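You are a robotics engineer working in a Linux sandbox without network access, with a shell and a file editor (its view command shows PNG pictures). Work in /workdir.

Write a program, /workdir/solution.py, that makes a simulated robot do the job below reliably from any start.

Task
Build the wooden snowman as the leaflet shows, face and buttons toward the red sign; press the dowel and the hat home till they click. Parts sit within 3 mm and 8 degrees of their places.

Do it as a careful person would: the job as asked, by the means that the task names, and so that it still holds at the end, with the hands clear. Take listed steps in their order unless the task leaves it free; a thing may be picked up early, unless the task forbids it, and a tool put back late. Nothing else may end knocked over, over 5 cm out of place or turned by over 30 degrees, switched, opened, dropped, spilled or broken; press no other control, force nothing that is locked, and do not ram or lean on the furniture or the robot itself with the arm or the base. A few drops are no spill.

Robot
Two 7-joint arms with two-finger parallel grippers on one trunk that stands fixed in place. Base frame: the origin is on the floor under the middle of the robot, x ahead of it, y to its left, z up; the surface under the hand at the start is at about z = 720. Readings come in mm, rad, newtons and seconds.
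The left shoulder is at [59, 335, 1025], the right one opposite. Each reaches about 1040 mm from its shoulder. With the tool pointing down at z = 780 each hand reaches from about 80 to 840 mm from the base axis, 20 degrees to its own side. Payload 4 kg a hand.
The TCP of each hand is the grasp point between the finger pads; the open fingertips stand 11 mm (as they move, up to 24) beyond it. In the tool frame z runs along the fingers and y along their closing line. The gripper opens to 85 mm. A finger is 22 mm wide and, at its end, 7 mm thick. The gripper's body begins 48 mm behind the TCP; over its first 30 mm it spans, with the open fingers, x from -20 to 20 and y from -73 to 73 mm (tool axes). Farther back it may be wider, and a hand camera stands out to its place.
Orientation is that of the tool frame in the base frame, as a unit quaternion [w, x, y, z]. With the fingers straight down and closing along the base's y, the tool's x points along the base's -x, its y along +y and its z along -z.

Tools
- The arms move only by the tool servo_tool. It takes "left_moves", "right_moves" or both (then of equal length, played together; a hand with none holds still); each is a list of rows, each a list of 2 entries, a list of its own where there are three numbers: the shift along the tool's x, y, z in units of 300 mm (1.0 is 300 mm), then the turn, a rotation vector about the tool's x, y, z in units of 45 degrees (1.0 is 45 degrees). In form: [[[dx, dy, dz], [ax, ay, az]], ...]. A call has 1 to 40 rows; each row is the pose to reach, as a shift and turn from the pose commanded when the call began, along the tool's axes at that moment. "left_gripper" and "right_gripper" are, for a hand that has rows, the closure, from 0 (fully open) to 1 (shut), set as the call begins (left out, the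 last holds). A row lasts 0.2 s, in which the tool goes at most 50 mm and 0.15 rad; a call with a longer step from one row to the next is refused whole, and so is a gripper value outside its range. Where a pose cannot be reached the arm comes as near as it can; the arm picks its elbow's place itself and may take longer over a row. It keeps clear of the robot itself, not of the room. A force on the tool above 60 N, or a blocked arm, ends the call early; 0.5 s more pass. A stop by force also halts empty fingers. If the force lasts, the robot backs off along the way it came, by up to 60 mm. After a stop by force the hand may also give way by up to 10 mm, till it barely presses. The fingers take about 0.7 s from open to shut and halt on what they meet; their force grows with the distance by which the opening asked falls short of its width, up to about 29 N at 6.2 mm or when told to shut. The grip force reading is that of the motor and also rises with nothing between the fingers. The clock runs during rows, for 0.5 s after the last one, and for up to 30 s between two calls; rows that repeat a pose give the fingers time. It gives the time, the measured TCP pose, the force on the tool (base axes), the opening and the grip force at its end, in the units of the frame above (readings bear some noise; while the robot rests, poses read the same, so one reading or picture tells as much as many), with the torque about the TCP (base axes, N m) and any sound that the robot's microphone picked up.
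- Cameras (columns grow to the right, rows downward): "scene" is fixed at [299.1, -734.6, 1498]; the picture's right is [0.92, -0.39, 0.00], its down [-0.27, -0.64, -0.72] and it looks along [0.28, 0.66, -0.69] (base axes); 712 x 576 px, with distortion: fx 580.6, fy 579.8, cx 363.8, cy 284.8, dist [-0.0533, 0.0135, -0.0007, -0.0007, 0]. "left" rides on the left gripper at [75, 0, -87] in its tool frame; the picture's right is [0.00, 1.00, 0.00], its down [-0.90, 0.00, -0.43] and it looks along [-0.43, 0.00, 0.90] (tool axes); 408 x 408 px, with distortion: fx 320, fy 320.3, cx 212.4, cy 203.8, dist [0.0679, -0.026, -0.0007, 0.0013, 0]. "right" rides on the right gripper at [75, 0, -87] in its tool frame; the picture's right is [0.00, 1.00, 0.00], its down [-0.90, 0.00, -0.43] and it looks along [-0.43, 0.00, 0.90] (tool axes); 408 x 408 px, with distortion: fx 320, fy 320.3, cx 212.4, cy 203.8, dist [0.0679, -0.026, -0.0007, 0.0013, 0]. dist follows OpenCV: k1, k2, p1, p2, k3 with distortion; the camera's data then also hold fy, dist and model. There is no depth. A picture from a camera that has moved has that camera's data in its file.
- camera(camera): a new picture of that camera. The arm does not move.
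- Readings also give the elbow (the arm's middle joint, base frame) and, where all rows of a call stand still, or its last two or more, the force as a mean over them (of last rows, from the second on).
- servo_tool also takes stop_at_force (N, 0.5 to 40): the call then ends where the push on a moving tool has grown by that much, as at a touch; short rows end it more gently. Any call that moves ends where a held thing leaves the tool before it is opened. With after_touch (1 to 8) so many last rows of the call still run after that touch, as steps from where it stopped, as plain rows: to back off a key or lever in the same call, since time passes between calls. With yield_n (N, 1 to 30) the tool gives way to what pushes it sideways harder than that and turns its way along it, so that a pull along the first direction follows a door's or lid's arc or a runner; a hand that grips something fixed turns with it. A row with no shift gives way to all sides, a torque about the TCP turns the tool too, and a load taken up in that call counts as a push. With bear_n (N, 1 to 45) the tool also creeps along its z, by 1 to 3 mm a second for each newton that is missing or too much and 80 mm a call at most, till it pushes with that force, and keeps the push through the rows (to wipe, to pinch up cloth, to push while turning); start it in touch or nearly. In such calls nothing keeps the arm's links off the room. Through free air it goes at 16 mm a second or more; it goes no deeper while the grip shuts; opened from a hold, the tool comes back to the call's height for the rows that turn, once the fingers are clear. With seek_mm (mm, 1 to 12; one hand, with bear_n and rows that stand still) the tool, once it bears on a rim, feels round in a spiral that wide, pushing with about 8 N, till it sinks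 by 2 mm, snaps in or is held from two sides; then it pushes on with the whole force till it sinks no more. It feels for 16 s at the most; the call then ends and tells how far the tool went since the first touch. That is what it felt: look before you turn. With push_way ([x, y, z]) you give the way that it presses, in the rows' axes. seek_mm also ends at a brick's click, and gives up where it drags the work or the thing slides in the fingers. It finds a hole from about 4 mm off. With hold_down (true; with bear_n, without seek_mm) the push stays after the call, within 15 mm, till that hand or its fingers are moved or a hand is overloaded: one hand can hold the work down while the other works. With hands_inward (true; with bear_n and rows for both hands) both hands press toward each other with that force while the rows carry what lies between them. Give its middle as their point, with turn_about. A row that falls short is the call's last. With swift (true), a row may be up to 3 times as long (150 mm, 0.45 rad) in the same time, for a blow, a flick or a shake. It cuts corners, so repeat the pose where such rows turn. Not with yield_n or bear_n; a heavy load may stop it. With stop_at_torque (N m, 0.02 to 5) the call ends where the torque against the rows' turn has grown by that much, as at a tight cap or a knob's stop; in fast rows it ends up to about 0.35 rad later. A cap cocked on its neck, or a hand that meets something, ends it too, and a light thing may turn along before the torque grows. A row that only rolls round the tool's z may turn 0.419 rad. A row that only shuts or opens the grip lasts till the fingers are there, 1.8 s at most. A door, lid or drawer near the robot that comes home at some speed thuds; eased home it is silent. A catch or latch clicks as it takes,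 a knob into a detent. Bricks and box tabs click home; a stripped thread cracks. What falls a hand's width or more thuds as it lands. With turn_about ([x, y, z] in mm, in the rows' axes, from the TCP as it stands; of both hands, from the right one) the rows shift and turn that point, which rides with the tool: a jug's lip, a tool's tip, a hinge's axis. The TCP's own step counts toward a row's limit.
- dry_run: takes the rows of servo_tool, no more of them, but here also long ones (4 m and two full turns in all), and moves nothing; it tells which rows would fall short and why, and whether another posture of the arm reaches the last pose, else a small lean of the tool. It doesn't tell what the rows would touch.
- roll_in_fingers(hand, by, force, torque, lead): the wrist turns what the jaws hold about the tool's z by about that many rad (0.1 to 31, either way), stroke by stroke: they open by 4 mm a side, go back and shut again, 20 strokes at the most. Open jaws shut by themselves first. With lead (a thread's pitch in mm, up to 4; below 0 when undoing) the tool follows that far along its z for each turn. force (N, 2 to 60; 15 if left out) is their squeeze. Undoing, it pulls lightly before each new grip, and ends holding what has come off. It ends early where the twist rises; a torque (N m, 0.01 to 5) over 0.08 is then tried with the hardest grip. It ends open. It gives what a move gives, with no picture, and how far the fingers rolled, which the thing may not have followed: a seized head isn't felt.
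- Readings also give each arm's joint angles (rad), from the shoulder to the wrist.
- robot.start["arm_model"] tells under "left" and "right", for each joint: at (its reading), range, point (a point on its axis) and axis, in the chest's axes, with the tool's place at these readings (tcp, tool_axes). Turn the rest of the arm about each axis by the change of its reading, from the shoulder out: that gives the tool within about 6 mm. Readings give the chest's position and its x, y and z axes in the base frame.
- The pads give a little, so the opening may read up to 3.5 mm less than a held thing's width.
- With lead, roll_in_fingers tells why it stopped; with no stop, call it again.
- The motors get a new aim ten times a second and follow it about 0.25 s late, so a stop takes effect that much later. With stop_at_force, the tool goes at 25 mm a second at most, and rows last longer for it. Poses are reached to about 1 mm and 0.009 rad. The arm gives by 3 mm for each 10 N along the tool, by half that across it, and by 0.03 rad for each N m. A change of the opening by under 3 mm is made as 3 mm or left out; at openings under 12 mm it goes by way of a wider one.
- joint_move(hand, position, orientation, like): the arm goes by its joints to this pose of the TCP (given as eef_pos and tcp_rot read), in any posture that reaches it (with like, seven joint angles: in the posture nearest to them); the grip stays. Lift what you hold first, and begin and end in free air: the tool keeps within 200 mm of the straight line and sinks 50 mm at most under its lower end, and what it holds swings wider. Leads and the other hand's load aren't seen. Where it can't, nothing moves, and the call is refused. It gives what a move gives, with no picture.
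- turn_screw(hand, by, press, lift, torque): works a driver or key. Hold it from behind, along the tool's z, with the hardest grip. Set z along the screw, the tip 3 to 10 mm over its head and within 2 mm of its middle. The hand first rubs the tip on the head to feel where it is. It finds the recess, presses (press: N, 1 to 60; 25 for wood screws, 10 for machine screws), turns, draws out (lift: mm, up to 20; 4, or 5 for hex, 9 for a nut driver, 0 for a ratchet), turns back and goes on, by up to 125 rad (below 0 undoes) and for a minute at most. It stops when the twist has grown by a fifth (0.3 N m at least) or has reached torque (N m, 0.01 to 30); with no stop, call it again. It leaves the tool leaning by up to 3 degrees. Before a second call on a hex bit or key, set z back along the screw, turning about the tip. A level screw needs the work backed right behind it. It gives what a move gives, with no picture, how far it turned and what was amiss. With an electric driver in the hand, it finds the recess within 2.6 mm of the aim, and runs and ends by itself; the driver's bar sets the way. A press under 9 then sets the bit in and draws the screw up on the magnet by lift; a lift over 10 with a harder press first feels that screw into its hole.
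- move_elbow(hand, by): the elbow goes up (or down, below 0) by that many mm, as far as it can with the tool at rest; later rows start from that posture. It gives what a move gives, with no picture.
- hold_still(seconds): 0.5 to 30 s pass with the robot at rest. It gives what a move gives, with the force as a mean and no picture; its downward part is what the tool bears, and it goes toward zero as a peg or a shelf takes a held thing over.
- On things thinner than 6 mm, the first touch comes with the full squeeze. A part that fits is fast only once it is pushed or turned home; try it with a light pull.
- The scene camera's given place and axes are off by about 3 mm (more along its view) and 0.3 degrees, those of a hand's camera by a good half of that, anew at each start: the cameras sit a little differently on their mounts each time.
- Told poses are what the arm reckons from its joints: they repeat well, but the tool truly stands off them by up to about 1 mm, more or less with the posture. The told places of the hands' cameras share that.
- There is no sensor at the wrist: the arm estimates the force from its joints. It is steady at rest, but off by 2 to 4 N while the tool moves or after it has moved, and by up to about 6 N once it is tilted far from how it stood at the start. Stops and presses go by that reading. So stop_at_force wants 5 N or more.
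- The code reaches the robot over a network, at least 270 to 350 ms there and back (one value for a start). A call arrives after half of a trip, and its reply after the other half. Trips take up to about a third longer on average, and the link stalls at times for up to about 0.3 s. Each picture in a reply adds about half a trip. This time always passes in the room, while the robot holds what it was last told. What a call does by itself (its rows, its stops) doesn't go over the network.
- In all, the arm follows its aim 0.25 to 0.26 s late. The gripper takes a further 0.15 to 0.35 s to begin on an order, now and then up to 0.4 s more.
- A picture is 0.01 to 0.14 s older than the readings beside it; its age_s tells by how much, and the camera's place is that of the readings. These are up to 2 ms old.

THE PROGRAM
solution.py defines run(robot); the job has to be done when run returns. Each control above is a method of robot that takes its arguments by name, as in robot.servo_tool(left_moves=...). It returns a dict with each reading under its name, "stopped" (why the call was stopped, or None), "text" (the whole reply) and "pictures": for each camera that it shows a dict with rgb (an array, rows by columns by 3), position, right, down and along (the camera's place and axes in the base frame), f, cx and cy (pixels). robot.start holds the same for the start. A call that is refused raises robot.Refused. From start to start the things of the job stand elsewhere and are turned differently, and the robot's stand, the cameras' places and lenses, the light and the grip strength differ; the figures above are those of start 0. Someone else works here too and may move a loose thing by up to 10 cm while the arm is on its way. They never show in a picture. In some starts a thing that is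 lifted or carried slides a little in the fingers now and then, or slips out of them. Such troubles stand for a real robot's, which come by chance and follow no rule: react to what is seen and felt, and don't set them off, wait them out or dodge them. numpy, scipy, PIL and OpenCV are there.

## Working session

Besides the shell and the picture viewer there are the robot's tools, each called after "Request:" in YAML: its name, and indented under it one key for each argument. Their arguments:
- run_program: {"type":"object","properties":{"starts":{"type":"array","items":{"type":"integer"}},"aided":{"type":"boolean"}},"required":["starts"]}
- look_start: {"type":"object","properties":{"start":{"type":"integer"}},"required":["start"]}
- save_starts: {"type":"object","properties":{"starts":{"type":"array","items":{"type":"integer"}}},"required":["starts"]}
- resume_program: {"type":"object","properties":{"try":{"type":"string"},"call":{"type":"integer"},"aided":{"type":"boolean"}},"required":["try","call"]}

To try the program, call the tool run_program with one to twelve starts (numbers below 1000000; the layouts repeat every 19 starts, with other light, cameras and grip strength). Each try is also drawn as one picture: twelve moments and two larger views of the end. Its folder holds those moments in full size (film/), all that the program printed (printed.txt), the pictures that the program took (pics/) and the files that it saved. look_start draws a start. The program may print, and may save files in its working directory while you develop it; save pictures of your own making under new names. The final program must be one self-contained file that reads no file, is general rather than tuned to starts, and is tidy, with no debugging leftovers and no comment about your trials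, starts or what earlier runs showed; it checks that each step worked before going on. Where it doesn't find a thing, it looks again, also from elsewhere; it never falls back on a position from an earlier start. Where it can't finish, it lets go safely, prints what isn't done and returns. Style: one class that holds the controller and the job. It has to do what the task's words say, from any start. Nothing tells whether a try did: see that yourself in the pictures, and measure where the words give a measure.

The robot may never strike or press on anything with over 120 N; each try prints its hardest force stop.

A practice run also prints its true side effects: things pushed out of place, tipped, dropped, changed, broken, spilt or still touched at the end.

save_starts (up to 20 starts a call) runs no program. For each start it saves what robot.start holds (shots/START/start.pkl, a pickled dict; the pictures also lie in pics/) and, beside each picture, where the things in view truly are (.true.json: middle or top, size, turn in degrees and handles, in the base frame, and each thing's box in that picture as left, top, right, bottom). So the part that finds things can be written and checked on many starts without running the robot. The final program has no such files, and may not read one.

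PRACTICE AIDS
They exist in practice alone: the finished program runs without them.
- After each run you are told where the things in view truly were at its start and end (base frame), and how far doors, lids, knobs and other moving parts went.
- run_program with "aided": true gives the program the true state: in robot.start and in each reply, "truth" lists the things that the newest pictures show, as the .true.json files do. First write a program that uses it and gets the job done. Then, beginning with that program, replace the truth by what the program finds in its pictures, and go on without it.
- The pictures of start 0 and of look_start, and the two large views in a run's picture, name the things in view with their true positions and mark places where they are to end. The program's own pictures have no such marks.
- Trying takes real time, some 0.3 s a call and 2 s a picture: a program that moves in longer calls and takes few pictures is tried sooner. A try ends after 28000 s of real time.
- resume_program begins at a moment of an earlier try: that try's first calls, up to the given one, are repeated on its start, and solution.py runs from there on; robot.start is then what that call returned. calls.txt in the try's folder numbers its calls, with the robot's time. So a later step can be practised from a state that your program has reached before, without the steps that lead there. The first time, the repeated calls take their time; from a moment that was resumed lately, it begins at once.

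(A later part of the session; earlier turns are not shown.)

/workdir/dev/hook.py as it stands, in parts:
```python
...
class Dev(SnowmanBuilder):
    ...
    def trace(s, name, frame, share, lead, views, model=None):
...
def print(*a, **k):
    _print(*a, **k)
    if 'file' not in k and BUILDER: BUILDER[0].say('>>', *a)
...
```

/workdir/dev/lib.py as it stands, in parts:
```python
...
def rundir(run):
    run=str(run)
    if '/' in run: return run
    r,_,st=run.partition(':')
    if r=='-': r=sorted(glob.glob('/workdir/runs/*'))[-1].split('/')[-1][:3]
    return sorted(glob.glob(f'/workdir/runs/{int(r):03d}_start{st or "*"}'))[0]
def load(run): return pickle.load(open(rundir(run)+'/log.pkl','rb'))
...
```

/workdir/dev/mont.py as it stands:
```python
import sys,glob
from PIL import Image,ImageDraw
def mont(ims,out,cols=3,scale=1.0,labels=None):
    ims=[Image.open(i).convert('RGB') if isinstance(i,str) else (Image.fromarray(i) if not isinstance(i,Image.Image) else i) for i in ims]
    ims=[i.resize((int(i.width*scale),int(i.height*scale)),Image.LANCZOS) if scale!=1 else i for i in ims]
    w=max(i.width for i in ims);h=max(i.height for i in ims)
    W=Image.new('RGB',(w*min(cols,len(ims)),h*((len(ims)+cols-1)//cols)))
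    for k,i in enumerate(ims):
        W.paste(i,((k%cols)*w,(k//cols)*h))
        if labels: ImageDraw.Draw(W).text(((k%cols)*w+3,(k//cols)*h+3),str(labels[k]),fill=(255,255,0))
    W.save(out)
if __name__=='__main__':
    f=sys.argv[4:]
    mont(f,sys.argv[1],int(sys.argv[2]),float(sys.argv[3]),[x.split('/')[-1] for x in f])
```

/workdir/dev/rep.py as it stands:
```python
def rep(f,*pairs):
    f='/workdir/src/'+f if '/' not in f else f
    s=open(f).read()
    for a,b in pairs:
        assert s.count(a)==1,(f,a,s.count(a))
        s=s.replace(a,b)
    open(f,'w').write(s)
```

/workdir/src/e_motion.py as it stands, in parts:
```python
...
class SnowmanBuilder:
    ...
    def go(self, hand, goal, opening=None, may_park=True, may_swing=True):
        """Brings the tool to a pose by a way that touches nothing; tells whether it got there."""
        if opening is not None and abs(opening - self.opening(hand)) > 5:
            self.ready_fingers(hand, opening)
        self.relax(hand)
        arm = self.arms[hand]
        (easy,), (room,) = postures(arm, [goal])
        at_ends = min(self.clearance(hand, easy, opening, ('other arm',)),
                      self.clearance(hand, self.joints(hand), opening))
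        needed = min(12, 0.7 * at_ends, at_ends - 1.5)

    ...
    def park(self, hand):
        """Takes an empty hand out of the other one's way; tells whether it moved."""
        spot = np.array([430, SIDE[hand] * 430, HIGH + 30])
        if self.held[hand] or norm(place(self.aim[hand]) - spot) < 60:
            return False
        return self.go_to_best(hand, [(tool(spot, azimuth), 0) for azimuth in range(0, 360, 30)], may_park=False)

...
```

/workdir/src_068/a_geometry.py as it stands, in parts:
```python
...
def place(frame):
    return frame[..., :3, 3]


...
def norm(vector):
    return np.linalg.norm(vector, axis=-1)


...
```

```bash
cd /workdir && P=runs/068_start253; ls $P/pics/*.png | sed 's/.*\///; s/_.*//' | sort -n | tail -n +4 > /tmp/a; grep camera $P/calls.txt | awk '{print $1}' > /tmp/b; paste /tmp/a /tmp/b | awk '$1>=400 && $1<=560' | tr '\n' ';'; echo; awk '$1>=340 && $1<=460' $P/calls.txt | awk '{printf "%s:%s%s ", $1, $2, substr($4,1,1)}'
```

```text
403	356;405	358;408	360;410	362;412	364;416	368;426	377;428	379;430	381;433	384;441	392;511	459;515	462;519	466;526	473;539	485;541	487;543	489;546	492;554	500;560	505;
340:651.3s 341:652.5s 342:653.8s 343:655.0s 344:656.2s 345:657.5s 346:658.7s 347:659.9s 348:661.1s 349:662.3s 350:663.5s 351:665.2s 352:667.0s 353:670.9s 354:676.3s 355:679.3s 356:679.6c 357:682.2s 358:682.5c 359:686.9s 360:687.2c 361:690.7s 362:691.0c 363:694.0s 364:694.3c 365:699.0s 366:700.6s 367:705.5s 368:705.8c 369:707.8s 370:709.0s 371:710.3s 372:712.0s 373:713.6s 374:715.4s 375:720.5s 376:726.2s 377:726.5c 378:729.2s 379:729.5c 380:732.2s 381:732.5c 382:737.2s 383:743.3s 384:743.6c 385:745.7s 386:746.9s 387:748.1s 388:750.0s 389:751.4s 390:753.2s 391:759.0s 392:759.4c 393:762.0s 394:763.5s 395:765.0s 396:766.6s 397:768.1s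 398:769.7s 399:771.2s 400:772.7s 401:774.5s 402:776.1s 403:777.6s 404:779.1s 405:780.7s 406:782.2s 407:783.7s 408:785.3s 409:787.2s 410:788.7s 411:790.3s 412:791.8s 413:793.3s 414:794.9s 415:796.4s 416:798.0s 417:799.9s 418:801.5s 419:803.0s 420:804.5s 421:806.0s 422:807.6s 423:809.1s 424:810.6s 425:812.4s 426:813.9s 427:815.4s 428:816.9s 429:818.4s 430:819.9s 431:821.4s 432:822.9s 433:824.8s 434:826.3s 435:827.8s 436:829.4s 437:830.9s 438:832.4s 439:833.9s 440:835.4s 441:837.3s 442:838.9s 443:840.4s 444:842.0s 445:843.6s 446:845.1s 447:846.7s 448:848.3s 449:850.2s 450:851.8s 451:853.4s 452:854.9s 453:856.5s 454:858.1s 455:859.7s 456:861.3s 457:863.3s 458:865.4s 459:865.7c 460:901.4s 
```

```bash
cd /workdir && cat > solution.py <<'E'
def run(robot):
    s = robot.start
    print(s.get('stopped'), s.get('text', '')[:1500])
    robot.camera(camera='scene')
E
```

```text
(no output)
```

Request:
resume_program:
  try: "068_start253"
  call: 372
  aided: true

```text
start 253: the program ran to its end; ended at 713 s after 1 calls; force stops 0; side effects: snowman board is still touched; picture: runs/071_start253/film.png
truly, at the start (base frame, mm): large ball middle [702.0, 187.0, 749.0], turned -84.0 degrees; buttoned ball middle [448.0, -333.0, 745.0], turned -81.0 degrees; felt scarf middle [460.0, 438.0, 730.0], turned -95.0 degrees; snowman head middle [490.0, 221.0, 742.0], turned 102.0 degrees; hat brim middle [655.0, -185.0, 737.0], turned -90.0 degrees; carrot nose middle [535.0, 305.0, 742.0], turned 180.0 degrees; twig arm middle [515.0, 397.0, 742.0], turned 90.0 degrees; twig arm middle [525.0, -297.0, 742.0], turned -90.0 degrees; long dowel middle [665.0, -85.0, 804.0], turned -180.0 degrees; hat crown middle [618.0, -346.0, 739.0], turned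 -45.0 degrees; log stand middle [595.0, 35.0, 743.0], turned -90.0 degrees; snowman project board middle [575.0, 35.0, 738.0], turned -90.0 degrees; snowman leaflet middle [852.0, 58.0, 853.0], turned -90.0 degrees
truly, at the end (base frame, mm): large ball middle [593.0, 36.0, 769.0], turned -144.0 degrees; buttoned ball middle [593.0, 36.0, 811.0], turned -91.0 degrees; felt scarf middle [597.0, 38.0, 834.0], turned -89.0 degrees; snowman head middle [593.0, 36.0, 854.0], turned -91.0 degrees; hat brim middle [592.0, 35.0, 872.0], turned -31.0 degrees; carrot nose middle [535.0, 305.0, 742.0], turned -180.0 degrees; twig arm middle [515.0, 397.0, 742.0], turned 90.0 degrees; twig arm middle [525.0, -297.0, 742.0], turned -90.0 degrees; hat crown middle [592.0, 35.0, 889.0], turned 46.0 degrees; snowman project board middle [575.0, 35.0, 738.0], turned -90.0 degrees; log stand middle [593.0, 35.0, 743.0], turned -90.0 degrees; snowman leaflet middle [852.0, 58.0, 853.0], turned -90.0 degrees
None clock: 712.0
left_eef_pos: [430.1, 429.6, 1000.2]
left_tcp_rot: [-0.001, 0.866, 0.5, 0.001]
left_ft_force: [0.5, -1.5, -1.3]
left_mean force: [0.54, -1.53, -1.32]
left_ft_torque: [0.09, 0.22, 0.03]
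left_gripper_width: 85.1
left_finger_force: 0.2
left_joint angles: [-0.78, 0.293, -0.663, 1.737, 0.194, 1.176, -0.984]
left_elbow: [139.0, 417.9, 1429.1]
right_eef_pos: [532.0, 305.2, 761.9]
right_tcp_rot: [0.382, 0.001, 0.924, 0.001]
right_ft_force: [-2.7, -1.8, 0.7]
right_mean force: [-2.61, -1.32, 0.98]
right_ft_torque: [0.14, -0.12, 0.11]
right_gripper_width: 17.6
right_finger_force: 51.6
right_joint angles: [1.1, 1.337, -0.293, 0.742, 1.216, 1.07, 1.374]
right_elbow: [251.1, 32.1, 1124.0]
right joints allow a turn about the tool's z of: [4.538, -1.571]
chest position: [-0.0, 0.1, 1024.6]
chest axes: [[1.0, 0.0, 0.0], [0.0, 1.0, 0.0], [0.0, 0.0, 1.0]]
```

Request:
resume_program:
  try: "068_start253"
  call: 395
  aided: true

```text
start 253: the program ran to its end; ended at 766 s after 1 calls; force stops 0; side effects: none; picture: runs/072_start253/film.png
truly, at the start (base frame, mm): large ball middle [702.0, 187.0, 749.0], turned -84.0 degrees; buttoned ball middle [448.0, -333.0, 745.0], turned -81.0 degrees; felt scarf middle [460.0, 438.0, 730.0], turned -95.0 degrees; snowman head middle [490.0, 221.0, 742.0], turned 102.0 degrees; hat brim middle [655.0, -185.0, 737.0], turned -90.0 degrees; carrot nose middle [535.0, 305.0, 742.0], turned 180.0 degrees; twig arm middle [515.0, 397.0, 742.0], turned 90.0 degrees; twig arm middle [525.0, -297.0, 742.0], turned -90.0 degrees; long dowel middle [665.0, -85.0, 804.0], turned -180.0 degrees; hat crown middle [618.0, -346.0, 739.0], turned -45.0 degrees; log stand middle [595.0, 35.0, 743.0], turned -90.0 degrees; snowman project board middle [575.0, 35.0, 738.0], turned -90.0 degrees; snowman leaflet middle [852.0, 58.0, 853.0], turned -90.0 degrees
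truly, at the end (base frame, mm): large ball middle [593.0, 36.0, 769.0], turned -144.0 degrees; buttoned ball middle [593.0, 36.0, 811.0], turned -91.0 degrees; felt scarf middle [597.0, 38.0, 834.0], turned -89.0 degrees; snowman head middle [593.0, 36.0, 854.0], turned -91.0 degrees; hat brim middle [592.0, 35.0, 872.0], turned -31.0 degrees; carrot nose middle [535.0, 305.0, 742.0], turned -180.0 degrees; twig arm middle [515.0, 397.0, 742.0], turned 90.0 degrees; twig arm middle [525.0, -297.0, 742.0], turned -90.0 degrees; hat crown middle [592.0, 35.0, 889.0], turned 46.0 degrees; log stand middle [593.0, 35.0, 743.0], turned -90.0 degrees; snowman project board middle [575.0, 35.0, 738.0], turned -90.0 degrees; snowman leaflet middle [852.0, 58.0, 853.0], turned -90.0 degrees
None clock: 765.0
left_eef_pos: [511.6, 39.9, 840.4]
left_tcp_rot: [-0.187, 0.774, -0.546, 0.259]
left_ft_force: [1.8, -1.3, -1.1]
left_ft_torque: [0.13, 0.08, 0.2]
left_gripper_width: 85.1
left_finger_force: 0.1
left_joint angles: [0.339, 0.778, -0.731, 2.011, 1.689, 0.932, -1.002]
left_elbow: [337.9, 240.1, 1327.7]
right_eef_pos: [458.4, 305.4, 836.8]
right_tcp_rot: [0.002, 0.924, -0.003, 0.381]
right_ft_force: [0.2, 0.1, 0.0]
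right_ft_torque: [0.03, -0.09, -0.16]
right_gripper_width: 24.5
right_finger_force: 0.0
right_joint angles: [1.412, 1.15, 0.319, 0.911, 0.574, 0.962, -1.618]
right_elbow: [126.1, 48.9, 1194.9]
right hand out of reach, approached as far as the arm can: row 2 (row 2: the arm would meet the other arm; short by 30.0 mm and 0.0 rad)
right joints allow a turn about the tool's z of: [0.0, -4.887]
chest position: [-0.0, 0.1, 1024.6]
chest axes: [[1.0, 0.0, 0.0], [0.0, 1.0, 0.0], [0.0, 0.0, 1.0]]
```

```bash
cd /workdir && for d in runs/0{46,47,52,53,54,55,61,63,64,65}_*; do n=$(grep -c "would meet the other arm" $d/trace.txt); m=$(grep -c "robot's body\|would meet the robot" $d/trace.txt); k=$(grep -c "short by" $d/trace.txt); [ $k -gt 0 ] && echo "$d other $n body $m all $k"; done; grep -h "short by" runs/0{46,47,52,53,54,55,61,63,64,65}_*/trace.txt | sed 's/.*(row [0-9]*: //; s/; short.*//' | sort | uniq -c | sort -rn | head; for d in runs/0{51,62,68}_*; do echo -n "${d##*start}:$(wc -l < $d/calls.txt) "; done
```

```text
runs/047_start68 other 17 body 8 all 25
     17 the arm would meet the other arm
      8 the arm would meet the robot's body
200:820 201:672 202:677 203:710 204:696 205:739 206:840 207:615 208:742 209:714 210:600 211:721 233:686 234:753 235:771 236:646 237:697 239:360 240:626 243:689 244:756 245:786 246:775 247:619 248:615 249:617 250:712 251:659 252:630 253:734 254:627 255:598 256:657 257:1013 258:773 259:598 
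```

```bash
cd /workdir && grep -n "short by" runs/047_start68/trace.txt | cut -c1-200 | awk 'NR%4==1'; python - <<'E'
exec(open('/workdir/dev/lib.py').read())
C=pickle.load(open(rundir('47:68')+'/calls.pkl','rb'))
import re
ns=[int(m) for m in re.findall(r'\[(\d+) \d+s\]\s+CALL.*short by',open(rundir('47:68')+'/trace.txt').read())]
for n,name,k,aim,fn,r in C:
    if n in (ns[0]-2,ns[0]-1,ns[0],ns[8],ns[16],ns[-1],ns[-1]+1,ns[-1]+2): print(n,name,k,fn,'L',r['left_eef_pos'],r['left_elbow'],'R',r['right_eef_pos'],r['right_elbow'])
E
cat dev/sim.py | head -80
```

```text
80:[275 550s]    CALL servo_tool None ['left hand out of reach, approached as far as the arm can: row 5 (row 5: the arm would meet the other arm; short by 41.0 mm and 0.0 rad)']
84:[279 558s]    CALL servo_tool None ['left hand out of reach, approached as far as the arm can: row 2 (row 2: the arm would meet the other arm; short by 42.0 mm and 0.0 rad)']
88:[283 563s]    CALL servo_tool None ['left hand out of reach, approached as far as the arm can: row 2 (row 2: the arm would meet the other arm; short by 42.0 mm and 0.0 rad)']
92:[287 569s]    CALL servo_tool None ['left hand out of reach, approached as far as the arm can: row 2 (row 2: the arm would meet the other arm; short by 42.0 mm and 0.0 rad)']
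97:[293 579s]    CALL servo_tool None ['right hand out of reach, approached as far as the arm can: row 12 (row 12: the arm would meet the other arm; short by 1.0 mm and 0.14 rad)']
103:[300 593s]    CALL servo_tool None ["left hand out of reach, approached as far as the arm can: row 2 (row 2: the arm would meet the robot's body; short by 30.0 mm and 0.0 rad)"]
107:[304 599s]    CALL servo_tool None ["left hand out of reach, approached as far as the arm can: row 2 (row 2: the arm would meet the robot's body; short by 30.0 mm and 0.0 rad)"]
273 servo_tool {'right_moves': 21, 'right_gripper': 0.0} <genexpr> L [449.7, -225.8, 772.0] [119.9, -63.9, 1158.0] R [542.1, -105.6, 850.7] [292.9, -324.9, 1374.8]
# sim.py seeds layouts : kinematic run of the whole job with perfect sight
exec(open('/workdir/dev/lib.py').read())
import traceback, collections
SRC={}
for r in (39,41,42,46):
    for d in glob.glob(f'/workdir/runs/0{r}_*'): SRC[int(d.split('start')[1])%19]=d
builder('42:26')
def quat(T): return np.roll(Rotation.from_matrix(T[:3,:3]).as_quat(),1)
class Fake:
    class Refused(Exception): pass
    def __init__(s,b,rng): s.b=b; s.rng=rng; s.rows=0; s.swings=0; s.shorts=0; s.low=(99,None); s.minroom=9
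    def servo_tool(s,**k):
        b=s.b; out={'stopped':None,'text':''}
        for h in HANDS:
            if h+'_moves' not in k: continue
            arm=b.arms[h]; j=b.joints(h); base=b.tool(h); J=[]
            for sh,tu in k[h+'_moves']:
                goal=base@pose(np.array(sh)*300,turn(np.array(tu)*45)[:3,:3])
                j=j+s.rng.normal(0,0.004,7)
                for _ in range(6):
                    ch,miss=joint_step(arm,j,goal); j=np.clip(j+ch,arm.limits[:,0],arm.limits[:,1])
                    if miss<1e-4: break
                J.append(j); s.rows+=1
                if miss>1e-2:
                    out['text']='short'; s.shorts+=1; b.say('SHORT',h,j.round(2),stack()); goal=forward(arm,j)[0]; break
            s.minroom=min(s.minroom,joint_room(arm,np.array(J)).min())
            if h+'_gripper' in k: out[h+'_gripper_width']=max(FULL_OPENING*(1-k[h+'_gripper']),b.block[h])
            out.update({h+'_eef_pos':place(goal),h+'_tcp_rot':quat(goal),h+'_joint angles':j})
            if 'go' in stack():
                c=b.clearance(h,np.array(J),out.get(h+'_gripper_width')).min()
                if c<s.low[0]: s.low=(round(c,1),stack())
                if c<3:
                    pts,rad=arm_balls(arm,np.array(J),b.hand_balls(h,out.get(h+'_gripper_width')))
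                    things={**{n:(PARTS[n],f) for n,f in b.where.items()},**b.rests}
                    g={n:round(float((distance_from(p,f,pts)-rad).min()),1) for n,(p,f) in things.items()}
                    i=b.clearance(h,np.array(J),out.get(h+'_gripper_width')).argmin()
                    k_=(pts[i,:,2]-rad).argmin(); b.say('lowest ball',k_,len(rad),pts[i,k_].round(),rad[k_],'held',b.held[h] and b.held[h].name,'gaps',(b.gaps(pts[i])-rad).min().round(1),(b.gaps(pts[i])-rad).argmin(),'tool',place(forward(arm,J[i])[0]).round())
                    b.say('LOW',round(c,1),h,f'row {i}/{len(J)}','noarm',round(b.clearance(h,np.array(J),out.get(h+'_gripper_width'),('other arm',)).min(),1),{n:v for n,v in g.items() if v<3},stack())
        return out
    def joint_move(s,hand,position,orientation,like):
        s.swings+=1
        return {'stopped':None,'text':'',hand+'_eef_pos':np.array(position),hand+'_tcp_rot':np.array(orientation),hand+'_joint angles':np.array(like)}
def stack(): return [f.name for f in traceback.extract_stack() if f.name not in ('<module>','one','servo','servo_tool','stack','build','follow_leaflet','do_step','<genexpr>','move','amend')]
def recognised(part,guesses,*a):
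    L=sys._getframe(1).f_locals
    return L['frame'],1.0
def fit(part,frame,*a,**k): return frame,1.0
def likeliest_turn(part,frame,*a): return frame,9
def covered(view,*a): return view
def banded(frame,views): return frame
def forked(frame,*a): return frame
def agreement(*a): return 1.0
class Sim(SnowmanBuilder):
    def say(s,*a): s.lines.append(' '.join(map(str,a)))
    def picture(s,hand): s.pics+=1; return Record(hand=hand,tool=s.tool(hand),camera=s.tool(hand)@MOUNT)
    def trace_push(s,*a): pass
    def trace_plan(s,name,p): s.plans.append(name[:4]); s.verbose and print('PLAN',name,p.hand,round(p.cost),place(p.target).round())
    def stand_in(s,view): return s.where['stand']
    def see_load(s,hand,view): return 1.0
    def see_host(s,*a): return True
    def prepare(s): return True
    def watch(s,hand):
        try: 
            load=s.held[hand]; keep=load.grip,s.where[HOSTS[load.name]]
            super().watch(hand); load.grip,s.where[HOSTS[load.name]]=keep
        except LookupError: s.say('no watch',s.held[hand].name); raise
    def grip(s,name,hand,frame):
        s.block[hand]=s.jaws(name)[0]-1; super().grip(name,hand,frame)
    def let_go(s,hand):
        s.block[hand]=0; name=s.held[hand].name; super().let_go(hand)
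        if s.is_mounted(name,s.where[name]):
            off=inverse(s.seat(name))@s.where[name]
            s.where[name]=s.where[name]@pose(-Z*off[2,3]*np.sign(off[2,2]))
            if name in FACING and name not in s.built and s.rng.random()<s.twist: s.where[name]=s.where[name]@turn(Z*s.rng.uniform(-25,25))
            if name in PLUGGED and s.rng.random()<s.twist:
                a=s.rng.uniform(-12,12); c=place(s.where['stand'])
                for n in s.where:
                    if n in (('head','nose') if name=='nose' else ('buttoned ball','scarf','head','nose',*TWIGS)) and s.is_mounted(n,s.where[n]) or n==name: s.turned[n]=turned(s.where[n],Z*a,c)
                s.where.update(s.turned); s.turned={}
    def pinch(s): super().pinch(); s.home.add('nose')Traceback (most recent call last):
  File "<stdin>", line 6, in <module>
KeyError: 'left_eef_pos'
```

```bash
cd /workdir && python - <<'E'
exec(open('/workdir/dev/lib.py').read())
C=pickle.load(open(rundir('47:68')+'/calls.pkl','rb'))
for n,name,k,aim,fn,r in C:
    if 262<=n<=320 and name!='camera' and 'left_eef_pos' in r and not 276<n<290 and not 301<n<306: print(n,name[:5],k,fn,'L',r['left_eef_pos'],r['left_elbow'],'R',r['right_eef_pos'])
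E
sed -n 70,79p runs/047_start68/trace.txt | cut -c1-150; sed -n 108,116p runs/047_start68/trace.txt | cut -c1-150; sed -n '/^def arm_of/,$p' src/a_geometry.py
```

```text
262 servo {'left_moves': 2, 'left_gripper': 1.0} grip L [374.6, 156.9, 746.6] [389.9, 251.9, 1274.0] R [430.2, -429.3, 1000.2]
263 servo {'left_moves': 4} carry L [374.6, 157.2, 771.2] [378.0, 256.0, 1289.9] R [430.2, -429.3, 1000.1]
264 servo {'left_moves': 35} <genexpr> L [489.7, -220.8, 775.7] [149.9, -57.0, 1162.9] R [430.2, -429.6, 1000.1]
266 servo {'left_moves': 2} push L [488.7, -221.9, 770.7] [144.9, -60.9, 1154.0] R [430.2, -429.6, 1000.1]
267 servo {'left_moves': 2} push L [488.9, -221.4, 764.6] [145.1, -63.0, 1149.1] R [430.2, -429.7, 1000.1]
268 servo {'left_moves': 2} push L [489.1, -221.3, 758.0] [144.9, -64.0, 1143.8] R [430.2, -429.7, 1000.1]
269 servo {'left_moves': 2} push L [489.1, -221.1, 752.3] [145.1, -66.1, 1140.0] R [430.2, -429.7, 1000.1]
270 servo {'left_moves': 2} push L [489.1, -220.9, 750.7] [145.0, -66.0, 1138.0] R [430.1, -429.6, 1000.1]
271 servo {'left_moves': 2, 'left_gripper': 0.3647058823529412} draw_back L [489.1, -220.9, 750.7] [145.0, -66.0, 1138.0] R [430.2, -429.7, 1000.1]
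272 servo {'left_moves': 5} draw_back L [449.5, -225.5, 771.9] [119.9, -63.9, 1158.0] R [430.1, -429.6, 1000.0]
273 servo {'right_moves': 21, 'right_gripper': 0.0} <genexpr> L [449.7, -225.8, 772.0] [119.9, -63.9, 1158.0] R [542.1, -105.6, 850.7]
275 servo {'left_moves': 11} <genexpr> L [387.4, -218.2, 838.0] [34.1, -47.0, 1209.0] R [541.9, -105.4, 850.8]
276 servo {'left_moves': 8} <genexpr> L [386.7, -217.2, 839.5] [33.1, -47.0, 1211.1] R [542.0, -105.4, 850.9]
290 servo {'left_moves': 8} <genexpr> L [386.8, -217.3, 839.5] [33.1, -47.0, 1211.1] R [542.0, -105.4, 850.9]
291 servo {'right_moves': 10, 'right_gripper': 0.0} <genexpr> L [386.8, -217.3, 839.6] [33.1, -47.0, 1211.1] R [503.1, -213.1, 812.1]
293 servo {'right_moves': 14, 'right_gripper': 0.0} <genexpr> L [386.7, -217.2, 839.6] [33.1, -47.0, 1211.1] R [514.1, -213.5, 852.4]
294 servo {'right_moves': 8} go L [386.7, -217.0, 839.5] [33.1, -47.0, 1211.1] R [514.1, -213.8, 852.9]
295 servo {'right_moves': 2, 'right_gripper': 0.0} <genexpr> L [386.8, -216.9, 839.4] [33.1, -47.0, 1211.1] R [513.5, -217.9, 812.6]
297 servo {'left_moves': 9} <genexpr> L [386.8, -217.0, 839.5] [33.1, -47.0, 1211.1] R [513.6, -217.9, 812.5]
298 servo {'left_moves': 9} <genexpr> L [386.8, -217.0, 839.5] [33.1, -47.0, 1211.1] R [513.6, -217.9, 812.5]
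299 servo {'left_moves': 9} <genexpr> L [386.8, -217.0, 839.5] [33.1, -47.0, 1211.1] R [513.6, -217.9, 812.5]
300 servo {'left_moves': 9} <genexpr> L [386.8, -217.0, 839.5] [33.1, -47.0, 1211.1] R [513.6, -217.9, 812.5]
301 servo {'left_moves': 9} <genexpr> L [386.8, -217.0, 839.6] [33.1, -47.0, 1211.1] R [513.6, -217.9, 812.5]
306 servo {'right_moves': 22, 'right_gripper': 0.3647058823529412} take L [386.7, -217.1, 839.6] [33.1, -47.0, 1211.1] R [529.7, -207.2, 851.9]
307 servo {'right_moves': 6, 'right_gripper': 0.3647058823529412} take L [386.7, -217.1, 839.6] [33.1, -47.0, 1211.1] R [532.2, -207.2, 801.1]
309 servo {'right_moves': 5} take L [386.7, -217.1, 839.5] [33.1, -47.0, 1211.1] R [511.9, -214.0, 765.9]
310 servo {'right_moves': 2} push L [386.7, -217.1, 839.5] [33.1, -47.0, 1211.1] R [510.2, -214.6, 761.5]
311 servo {'right_moves': 2} push L [386.7, -217.1, 839.5] [33.1, -47.0, 1211.1] R [507.8, -216.0, 758.0]
312 servo {'right_moves': 2, 'right_gripper': 1.0} grip L [386.7, -217.1, 839.6] [33.1, -47.0, 1211.1] R [507.9, -216.0, 758.3]
313 servo {'right_moves': 4} carry L [386.7, -217.1, 839.5] [33.1, -47.0, 1211.1] R [507.8, -215.7, 783.2]
314 servo {'right_moves': 13} <genexpr> L [386.7, -217.1, 839.5] [33.1, -47.0, 1211.1] R [392.0, -247.7, 1060.1]
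315 joint {'hand': 'right', 'position': [532.2677970683332, -41.165745703855436, 1060.0], 'orientation': [0.00398067768213389, 0.8664628759286417, -0.004237001125857823, 0.49920765885963475], 'like': [0.23740302934644805, 0.4899399597977041, -0.9927390473426886, 1.9847081540219376, 1.675582076375428, 1.2200893881491877, -2.108142911274424]} <genexpr> L [386.7, -217.1, 839.5] [33.1, -47.0, 1211.1] R [532.5, -41.0, 1059.9]
316 servo {'right_moves': 7} <genexpr> L [386.8, -217.0, 839.5] [33.1, -47.0, 1211.1] R [532.8, -41.0, 921.0]
318 servo {'right_moves': 6} insert L [386.7, -217.1, 839.6] [33.1, -47.0, 1211.1] R [580.3, -67.2, 925.3]
319 servo {'right_moves': 2} push L [386.7, -217.1, 839.5] [33.1, -47.0, 1211.1] R [579.5, -66.5, 922.3]
320 servo {'right_moves': 2} push L [386.7, -217.1, 839.5] [33.1, -47.0, 1211.1] R [579.5, -66.5, 919.0]
[245 488s] === STEP scarf
[247 491s] inspect scarf r 1 [594.5 -67.5 833.1] az 177.8 tilt 1.7 share 0.88 lead inf err [-4.5 -3.5 -0.9] yaw -1.2 truetilt 0
[249 495s] inspect scarf r 2 [594.7 -67.1 833.5] az 179.2 tilt 0.2 share 0.89 lead inf err [-4.3 -3.1 -0.5] yaw 0.2 truetilt 0
[249 495s] === DONE scarf
[249 495s] === STEP head
[252 501s] inspect head l 1 [369.  157.9 736.6] az 9.0 tilt 177.9 share 0.90 lead 1.2 err [ 1.  -0.1  0.6] yaw 180.0 truetilt 180
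[254 504s] inspect head l 2 [368.3 157.5 735.9] az 8.9 tilt 177.8 share 0.92 lead 2.1 err [ 0.3 -0.5 -0.1] yaw 179.9 truetilt 180
[254 504s] PLAN head left cost -36 pick az 174 tilt 30 camaz -6 put az 7 tilt 60 camaz -12 [ 500. -220.  745.] yaw 92 grip [ 0.  -0.  12.1]
[258 519s] take head l 1 [368.8 158.  736. ] az 8.9 tilt 180.0 share 0.87 lead 0.0 err [ 0.8 -0.  -0. ] yaw 179.9 truetilt 180
[265 535s] see_load head l 1 [ 500.4 -219.5  769.7] az 82.3 tilt 91.2 share 0.89 lead 0.0 err [ 0.4  0.5 -0.3] yaw -99.7 truetilt 90
[308 610s] take head r 1 [ 500.5 -218.5  744.9] az 91.8 tilt 90.0 share 0.86 lead 0.0 err [ 0.5 -0.5  0.9] yaw -90.2 truetilt 90
[317 632s] see_load head r 1 [546.2 -41.1 913.6] az 178.9 tilt 0.8 share 0.94 lead 0.0 err [-0.8 -0.1 -0.4] yaw -0.1 truetilt 0
[317 632s] see_host stand r 1 [593.4 -66.  736. ] az 179.4 tilt 0.0 share 1.00 lead 0.0 err [-1.6  0.  -0. ] yaw -0.6 truetilt 0
[317 632s] see_host dowel r 1 [593.3 -67.4 810. ] az 0.1 tilt 0.4 share 1.00 lead 0.0 err [-0.7 -1.4  0. ] yaw 89.1 truetilt 0
[326 645s]   pushed head short -0.0 clicks 1
[329 650s]   pushed head short -50.3 clicks 1
[336 660s] inspect head r 1 [593.7 -66.2 854.2] az -179.8 tilt 0.5 share 0.90 lead 3.4 err [-0.3 -0.2  0.2] yaw 0.2 truetilt 0
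[338 665s] inspect head r 2 [593.9 -66.3 854.3] az 179.8 tilt 0.6 share 0.83 lead 6.7 err [-0.1 -0.3  0.3] yaw -0.2 truetilt 0
[338 665s] === DONE head
def arm_of(model, chest):
    """The robot's model of an arm, in the base frame."""
    axes = unit(np.array(model['axis']) @ chest[:3, :3].T)
    cross = np.array([np.cross(np.eye(3), axis) for axis in axes])
    at_tool = chest @ pose(model['tcp'], Rotation.from_matrix(np.array(model['tool_axes']).T).as_matrix())
    return Record(zero=np.array(model['at']), limits=np.array(model['range']), axes=axes, cross=cross,
                  points=carried(chest, np.array(model['point'])), tool=at_tool)


def forward(arm, joints):
    """The tool's pose, and a point on each joint's axis with its direction, for one posture or many."""
    batch = joints.shape[:-1]
    rotation, offset = np.broadcast_to(np.eye(3), batch + (3, 3)), np.zeros(batch + (3,))
    points, axes = np.empty(batch + (7, 3)), np.empty(batch + (7, 3))
    for i in range(7):
        points[..., i, :] = rotation @ arm.points[i] + offset
        axes[..., i, :] = rotation @ arm.axes[i]
        angle = (joints[..., i] - arm.zero[i])[..., None, None]
        cross = arm.cross[i]
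        rotation = rotation @ (np.eye(3) + np.sin(angle) * cross + (1 - np.cos(angle)) * (cross @ cross))
        offset = points[..., i, :] - rotation @ arm.points[i]
    frame = np.zeros(batch + (4, 4))
    frame[..., :3, :3], frame[..., :3, 3], frame[..., 3, 3] = rotation, offset, 1
    return frame @ arm.tool, points, axes


def jacobian(frame, points, axes, length):
    levers = np.cross(axes, place(frame)[..., None, :] - points) / length
    return np.swapaxes(np.concatenate([levers, axes], -1), -1, -2)


def joint_step(arm, joints, goal, pull=0.0):
    """The least change of the joints toward a pose, drawn toward an easy posture by pull; and the miss."""
    frame, points, axes = forward(arm, joints)
    rotation = goal[..., :3, :3] @ np.swapaxes(frame[..., :3, :3], -1, -2)
    miss = np.concatenate([(place(goal) - place(frame)) / 300, np.radians(turn_of(rotation))], -1)
    jac = jacobian(frame, points, axes, 300)
    flipped = np.swapaxes(jac, -1, -2)
    solver = flipped @ np.linalg.inv(jac @ flipped + 1e-4 * np.eye(6))
    drift = (pull * (EASY_JOINTS - joints) * [1, 1, 1, 1, 0.2, 1, 0])[..., None]
    change = (solver @ (miss[..., None] - jac @ drift) + drift)[..., 0]
    return change * np.minimum(1, 0.3 / (abs(change).max(-1, keepdims=True) + 1e-9)), norm(miss)


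def joint_room(arm, joints):
    """How far the nearest joint is from its limit, the straight elbow counting as one."""
    room = np.minimum(joints - arm.limits[:, 0], arm.limits[:, 1] - joints).min(-1)
    return np.minimum(room, joints[..., 3] - 0.3)


def cramp(room):
    """The cost of working with so little room for the joints."""
    return 200 * np.maximum(0.4 - room, 0)


def postures(arm, goals):
    """An easy posture for each of the tool poses, and the room that its joints have (below 0: out of reach)."""
    goals = np.array(goals)
    joints = np.tile(EASY_JOINTS, (len(goals), 1))
    for _ in range(12):
        frame = forward(arm, joints)[0]
        roll = turn_of(np.swapaxes(frame[:, :3, :3], 1, 2) @ goals[:, :3, :3])[:, 2]
        joints[:, 6] += np.radians(roll) * np.sign(arm.axes[6] @ arm.tool[:3, 2])
        joints += joint_step(arm, joints, goals)[0]
    for pull in [0.25] * 25 + [0] * 5:
        change, miss = joint_step(arm, joints, goals, pull)
        joints += change
    joints = np.radians(wrapped(np.degrees(joints)))
    return joints, np.where(miss < 2e-3, joint_room(arm, joints), -1)


def followed(arm, joints, path):
    """The postures by which the servo follows a path, or None where it cannot."""
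    result, least = [], min(0.03, joint_room(arm, joints) - 0.01)
    for goal in path:
        for _ in range(3):
            change, miss = joint_step(arm, joints, goal)
            joints = joints + change
        if miss > 5e-3 or joint_room(arm, joints) < least:
            return None
        result.append(joints)
    return np.array(result)


def fingertip(opening):
    """How far the fingertips stand beyond the TCP."""
    return math.sqrt(57.5 ** 2 - (opening / 2 - 5.7) ** 2) - 32.8


def gripper_balls(opening):
    """Balls (x, y, z, radius) in the tool frame that cover the fingers, the gripper, its camera and the wrist."""
    tip, half = fingertip(opening), opening / 2
    balls = [(0, 0, -69, 20), (0, 0, -110, 42), (0, 0, -150, 46), (-45, 0, -115, 16), (75, 0, -87, 22),
             (55, 0, -108, 16), (0, 0, -200, 46), (0, 0, -250, 46), (0, 0, -305, 52)]
    for side in (1, -1):
        balls += [(x, side * (half + 3.5), tip - back, 3.5) for x in (-7.5, 0, 7.5) for back in (3.5, 14, 25)]
        balls += [(0, side * (half + 13), tip - 44, 14), (0, side * (half / 2 + 26), -42, 18),
                  (0, side * (50 + half / 10), -62, 20), (0, side * 25, -69, 20), (45, side * 22, -162, 27)]
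    return np.array(balls)


def arm_balls(arm, joints, in_tool):
    """The balls that cover the hand, with what it holds, and the forearm in each posture."""
    frame, points, _ = forward(arm, joints)
    share = np.linspace(0.15, 1, 6)[:, None]
    forearm = points[..., 5:6, :] * (1 - share) + points[..., 3:4, :] * share
    return np.concatenate([carried(frame, in_tool[:, :3]), forearm], -2), np.r_[in_tool[:, 3], [52] * len(share)]
```

```bash
cd /workdir && python - <<'E'
exec(open('/workdir/dev/lib.py').read())
out=[]
for d in [x for r in (41,42,46,47,52,53,54,55,61) for x in sorted(glob.glob(f'/workdir/runs/0{r}_*'))]:
    try: C=pickle.load(open(d+'/calls.pkl','rb'))
    except Exception: continue
    for h in HANDS:
        E=[(norm(np.array(r[h+'_elbow'][:2])),n,fn,r[h+'_elbow'],r[h+'_eef_pos']) for n,name,k,aim,fn,r in C if h+'_elbow' in r]
        out.append((*min(E),d[-12:],h))
for o in sorted(out)[:12]: print(round(o[0]),o[1:])
E
```

```text
46 (182, 'go', [45.2, 7.8, 1275.1], [529.5, 34.0, 923.8], '/047_start72', 'right')
47 (118, 'go', [47.0, 0.0, 1285.1], [529.3, -101.4, 924.5], '055_start218', 'left')
49 (171, '<genexpr>', [49.1, -4.0, 1290.0], [578.5, -116.9, 1059.4], '/046_start42', 'right')
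57 (337, '<genexpr>', [33.0, -46.1, 1211.0], [386.7, -216.9, 839.5], '/047_start68', 'left')
65 (583, '<genexpr>', [57.0, -31.8, 1240.1], [588.5, -126.3, 1041.1], '/041_start32', 'left')
68 (109, 'go', [56.1, -38.2, 1228.0], [577.2, -150.8, 924.4], '/046_start42', 'left')
71 (607, '<genexpr>', [67.0, 24.1, 1312.9], [439.5, 76.2, 969.9], '/042_start25', 'left')
95 (119, 'go', [93.1, -19.9, 1307.9], [577.9, -29.1, 924.7], '061_start238', 'right')
98 (113, 'go', [81.9, -53.7, 1195.1], [527.1, -116.8, 925.0], '061_start226', 'left')
104 (118, 'go', [93.8, -46.0, 1333.8], [528.2, 82.6, 925.1], '/046_start44', 'right')
109 (421, '<genexpr>', [99.2, 44.9, 1211.8], [547.9, -64.6, 811.9], '055_start213', 'right')
110 (839, '<genexpr>', [96.0, 53.9, 1339.9], [591.7, -66.9, 1059.6], '055_start223', 'left')
```

```bash
cd /workdir && (OMP_NUM_THREADS=1 python dev/sim.py "[1]" "list(range(19))" > /tmp/sim_old.txt 2>&1 &) ; sleep 5; python - <<'E'
exec(open('/workdir/dev/rep.py').read())
rep('e_motion.py',("""        \"\"\"Brings the tool to a pose by a way that touches nothing; tells whether it got there.\"\"\"
""","""        \"\"\"Brings the tool to a pose by a way that touches nothing and crosses no idle arm; tells whether it got there.\"\"\"
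        if may_park and SIDE[hand] * (place(self.aim[OTHER[hand]]) - place(goal))[1] > 0:
            self.park(OTHER[hand])
"""))
E
awk 'length>120' src/*.py; time OMP_NUM_THREADS=1 python dev/sim.py "[1]" "list(range(19))" > /tmp/sim_new.txt 2>&1; sleep 10; cut -c1-170 /tmp/sim_old.txt | head -30; echo; cut -c1-170 /tmp/sim_new.txt | head -30
```

```text
        """Brings the tool to a pose by a way that touches nothing and crosses no idle arm; tells whether it got there."""
Still running in the background as job /tmp/bash_jobs.1000/f722e1b22f61 (pid 24108).
```

```bash
cd /workdir; cut -c1-130 /tmp/sim_old.txt | head -30; echo; cut -c1-130 /tmp/sim_new.txt | head -30
```

```text
L0 seed 1 stand [595. -66.] ok rows 2942 swings 10 pics 121 plans 13 room 0.18 low 5.3 51s moved ['large ball', 'scarf', 'head', '
L1 seed 1 stand [595. -65.] ok rows 3214 swings 15 pics 130 plans 12 room 0.07 low 5.3 49s moved ['scarf']
L2 seed 1 stand [ 521. -110.] ok rows 3472 swings 22 pics 130 plans 12 room 0.05 low 9.2 51s moved ['stand', 'crown']
L3 seed 1 stand [ 645. -115.] ok rows 3405 swings 15 pics 135 plans 13 room 0.15 low 3.5 78s moved ['large ball', 'left twig']
L4 seed 1 stand [ 645. -117.] ok rows 3405 swings 12 pics 130 plans 15 room 0.14 low 5.6 75s moved ['large ball', 'crown']
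L5 seed 1 stand [595. -65.] ok rows 3526 swings 14 pics 137 plans 14 room 0.11 low 5.6 49s moved ['buttoned ball', 'head', 'nose']
L6 seed 1 stand [594.  35.] ok rows 3796 swings 20 pics 142 plans 15 room -0.27 low -13.4 54s moved ['dowel', 'buttoned ball', 'br
      1 SHORT left [ 0.29  1.47 -0.74  0.03  0.17  2.04 -0.71] ['review', 'review', 'carry', 'take', 'go', 'ready_fingers']
      1 lowest ball 29 43 [587.  56. 839.] 3.5 held None gaps -0.3 33 tool [598.  15. 859.]
      1 LOW -0.3 left row 2/3 noarm -0.3 {'scarf': -1.4, 'head': 2.3, 'brim': -0.3, 'nose': 2.0} ['review', 'review', 'carry', 'ta
      1 lowest ball 29 43 [588.  25. 834.] 3.5 held None gaps -13.4 32 tool [598.  15. 859.]
      1 LOW -13.4 left row 0/2 noarm -13.4 {'dowel': -5.9, 'scarf': -3.5, 'head': -13.4, 'brim': -12.7, 'crown': -7.7, 'nose': 1.2
      1 lowest ball 29 43 [597.  34. 844.] 3.5 held None gaps -8.5 32 tool [605.  22. 868.]
      1 LOW -8.5 left row 0/6 noarm -8.5 {'dowel': -3.5, 'scarf': 2.3, 'head': -3.5, 'brim': -8.5, 'crown': -8.0, 'nose': -0.6} ['
L7 seed 1 stand [595. -16.] ok rows 3845 swings 16 pics 148 plans 16 room 0.05 low 5.5 58s moved ['head', 'brim', 'left twig']
L8 seed 1 stand [594. -65.] ok rows 3415 swings 18 pics 139 plans 14 room 0.10 low 5.3 56s moved ['large ball', 'scarf', 'head']
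L9 seed 1 stand [595. -67.] ok rows 3604 swings 18 pics 142 plans 15 room -0.01 low 5.2 53s moved ['head']
L10 seed 1 stand [645. -65.] ok rows 3882 swings 20 pics 150 plans 17 room 0.06 low 7.0 64s moved ['scarf', 'head']
L11 seed 1 stand [624. -12.] ok rows 3871 swings 18 pics 156 plans 18 room 0.13 low 5.5 61s moved ['stand', 'large ball', 'head', 
L12 seed 1 stand [647. -87.] ok rows 3005 swings 13 pics 115 plans 12 room 0.04 low 7.0 46s moved ['stand', 'scarf']
L13 seed 1 stand [ 577. -110.] ok rows 3852 swings 17 pics 152 plans 17 room 0.04 low 8.6 56s moved ['stand', 'dowel', 'buttoned b
L14 seed 1 stand [645. -65.] ok rows 2930 swings 14 pics 115 plans 12 room 0.08 low 6.4 40s moved ['dowel', 'large ball', 'brim']
L15 seed 1 stand [595. -15.] ok rows 2988 swings 11 pics 114 plans 12 room 0.09 low 5.4 44s moved ['scarf', 'head', 'left twig']
L16 seed 1 stand [ 553. -128.] ok rows 3107 swings 13 pics 124 plans 14 room 0.06 low 5.6 46s moved ['stand', 'large ball', 'scarf
L17 seed 1 stand [595. -65.] ok rows 2887 swings 13 pics 109 plans 11 room 0.13 low 5.4 41s moved []
L18 seed 1 stand [ 645. -115.] ok rows 2911 swings 13 pics 113 plans 12 room 0.15 low 4.0 39s moved ['large ball', 'scarf']

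L0 seed 1 stand [595. -66.] ok rows 2942 swings 10 pics 121 plans 13 room 0.18 low 5.3 54s moved ['large ball', 'scarf', 'head', '
L1 seed 1 stand [595. -65.] ok rows 3214 swings 15 pics 130 plans 12 room 0.07 low 5.3 48s moved ['scarf']
L2 seed 1 stand [ 521. -110.] ok rows 3472 swings 22 pics 130 plans 12 room 0.05 low 9.2 50s moved ['stand', 'crown']
L3 seed 1 stand [ 645. -115.] ok rows 3306 swings 15 pics 135 plans 13 room 0.08 low 3.5 79s moved ['large ball', 'left twig']
L4 seed 1 stand [ 645. -117.] ok rows 3315 swings 14 pics 130 plans 15 room 0.14 low 5.6 74s moved ['large ball', 'crown']
L5 seed 1 stand [595. -65.] ok rows 3526 swings 14 pics 137 plans 14 room 0.11 low 5.6 49s moved ['buttoned ball', 'head', 'nose']
L6 seed 1 stand [594.  35.] ok rows 3796 swings 20 pics 142 plans 15 room -0.27 low -13.4 54s moved ['dowel', 'buttoned ball', 'br
      1 SHORT left [ 0.29  1.47 -0.74  0.03  0.17  2.04 -0.71] ['review', 'review', 'carry', 'take', 'go', 'ready_fingers']
      1 lowest ball 29 43 [587.  56. 839.] 3.5 held None gaps -0.3 33 tool [598.  15. 859.]
      1 LOW -0.3 left row 2/3 noarm -0.3 {'scarf': -1.4, 'head': 2.3, 'brim': -0.3, 'nose': 2.0} ['review', 'review', 'carry', 'ta
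      1 lowest ball 29 43 [588.  25. 834.] 3.5 held None gaps -13.4 32 tool [598.  15. 859.]
      1 LOW -13.4 left row 0/2 noarm -13.4 {'dowel': -5.9, 'scarf': -3.5, 'head': -13.4, 'brim': -12.7, 'crown': -7.7, 'nose': 1.2
      1 lowest ball 29 43 [597.  34. 844.] 3.5 held None gaps -8.5 32 tool [605.  22. 868.]
      1 LOW -8.5 left row 0/6 noarm -8.5 {'dowel': -3.5, 'scarf': 2.3, 'head': -3.5, 'brim': -8.5, 'crown': -8.0, 'nose': -0.6} ['
L7 seed 1 stand [595. -16.] ok rows 3845 swings 16 pics 148 plans 16 room 0.05 low 5.5 58s moved ['head', 'brim', 'left twig']
L8 seed 1 stand [594. -65.] ok rows 3540 swings 21 pics 143 plans 15 room 0.11 low 5.1 59s moved ['large ball', 'scarf', 'head']
L9 seed 1 stand [595. -67.] ok rows 3604 swings 18 pics 142 plans 15 room -0.01 low 5.2 53s moved ['head']
L10 seed 1 stand [645. -65.] ok rows 3882 swings 20 pics 150 plans 17 room 0.06 low 7.0 63s moved ['scarf', 'head']
L11 seed 1 stand [624. -12.] ok rows 3871 swings 18 pics 156 plans 18 room 0.13 low 5.5 60s moved ['stand', 'large ball', 'head', 
L12 seed 1 stand [647. -87.] ok rows 2936 swings 14 pics 115 plans 12 room 0.05 low 7.0 46s moved ['stand', 'scarf']
L13 seed 1 stand [ 577. -110.] ok rows 3852 swings 17 pics 152 plans 17 room 0.04 low 8.6 55s moved ['stand', 'dowel', 'buttoned b
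L14 seed 1 stand [645. -65.] ok rows 2930 swings 14 pics 115 plans 12 room 0.08 low 6.4 39s moved ['dowel', 'large ball', 'brim']
L15 seed 1 stand [595. -15.] ok rows 2988 swings 11 pics 114 plans 12 room 0.09 low 5.4 44s moved ['scarf', 'head', 'left twig']
L16 seed 1 stand [ 553. -128.] ok rows 3107 swings 13 pics 124 plans 14 room 0.06 low 5.6 46s moved ['stand', 'large ball', 'scarf
L17 seed 1 stand [595. -65.] ok rows 2887 swings 13 pics 109 plans 11 room 0.13 low 5.4 42s moved []
L18 seed 1 stand [ 645. -115.] ok rows 2893 swings 13 pics 113 plans 12 room 0.15 low 4.0 39s moved ['large ball', 'scarf']
```

```bash
cd /workdir && python - <<'E'
exec(open('/workdir/dev/rep.py').read())
rep('e_motion.py',("Brings the tool to a pose by a way that touches nothing and crosses no idle arm; tells whether it got there.","Brings the tool to a pose without touching a thing or crossing an idle arm; tells whether it got there."))
E
dev/build.sh && awk 'length>120' solution.py | wc -l; cp -r src src_073 && cp solution.py dev/final_073.py
```

```text
2028 solution.py
0
```

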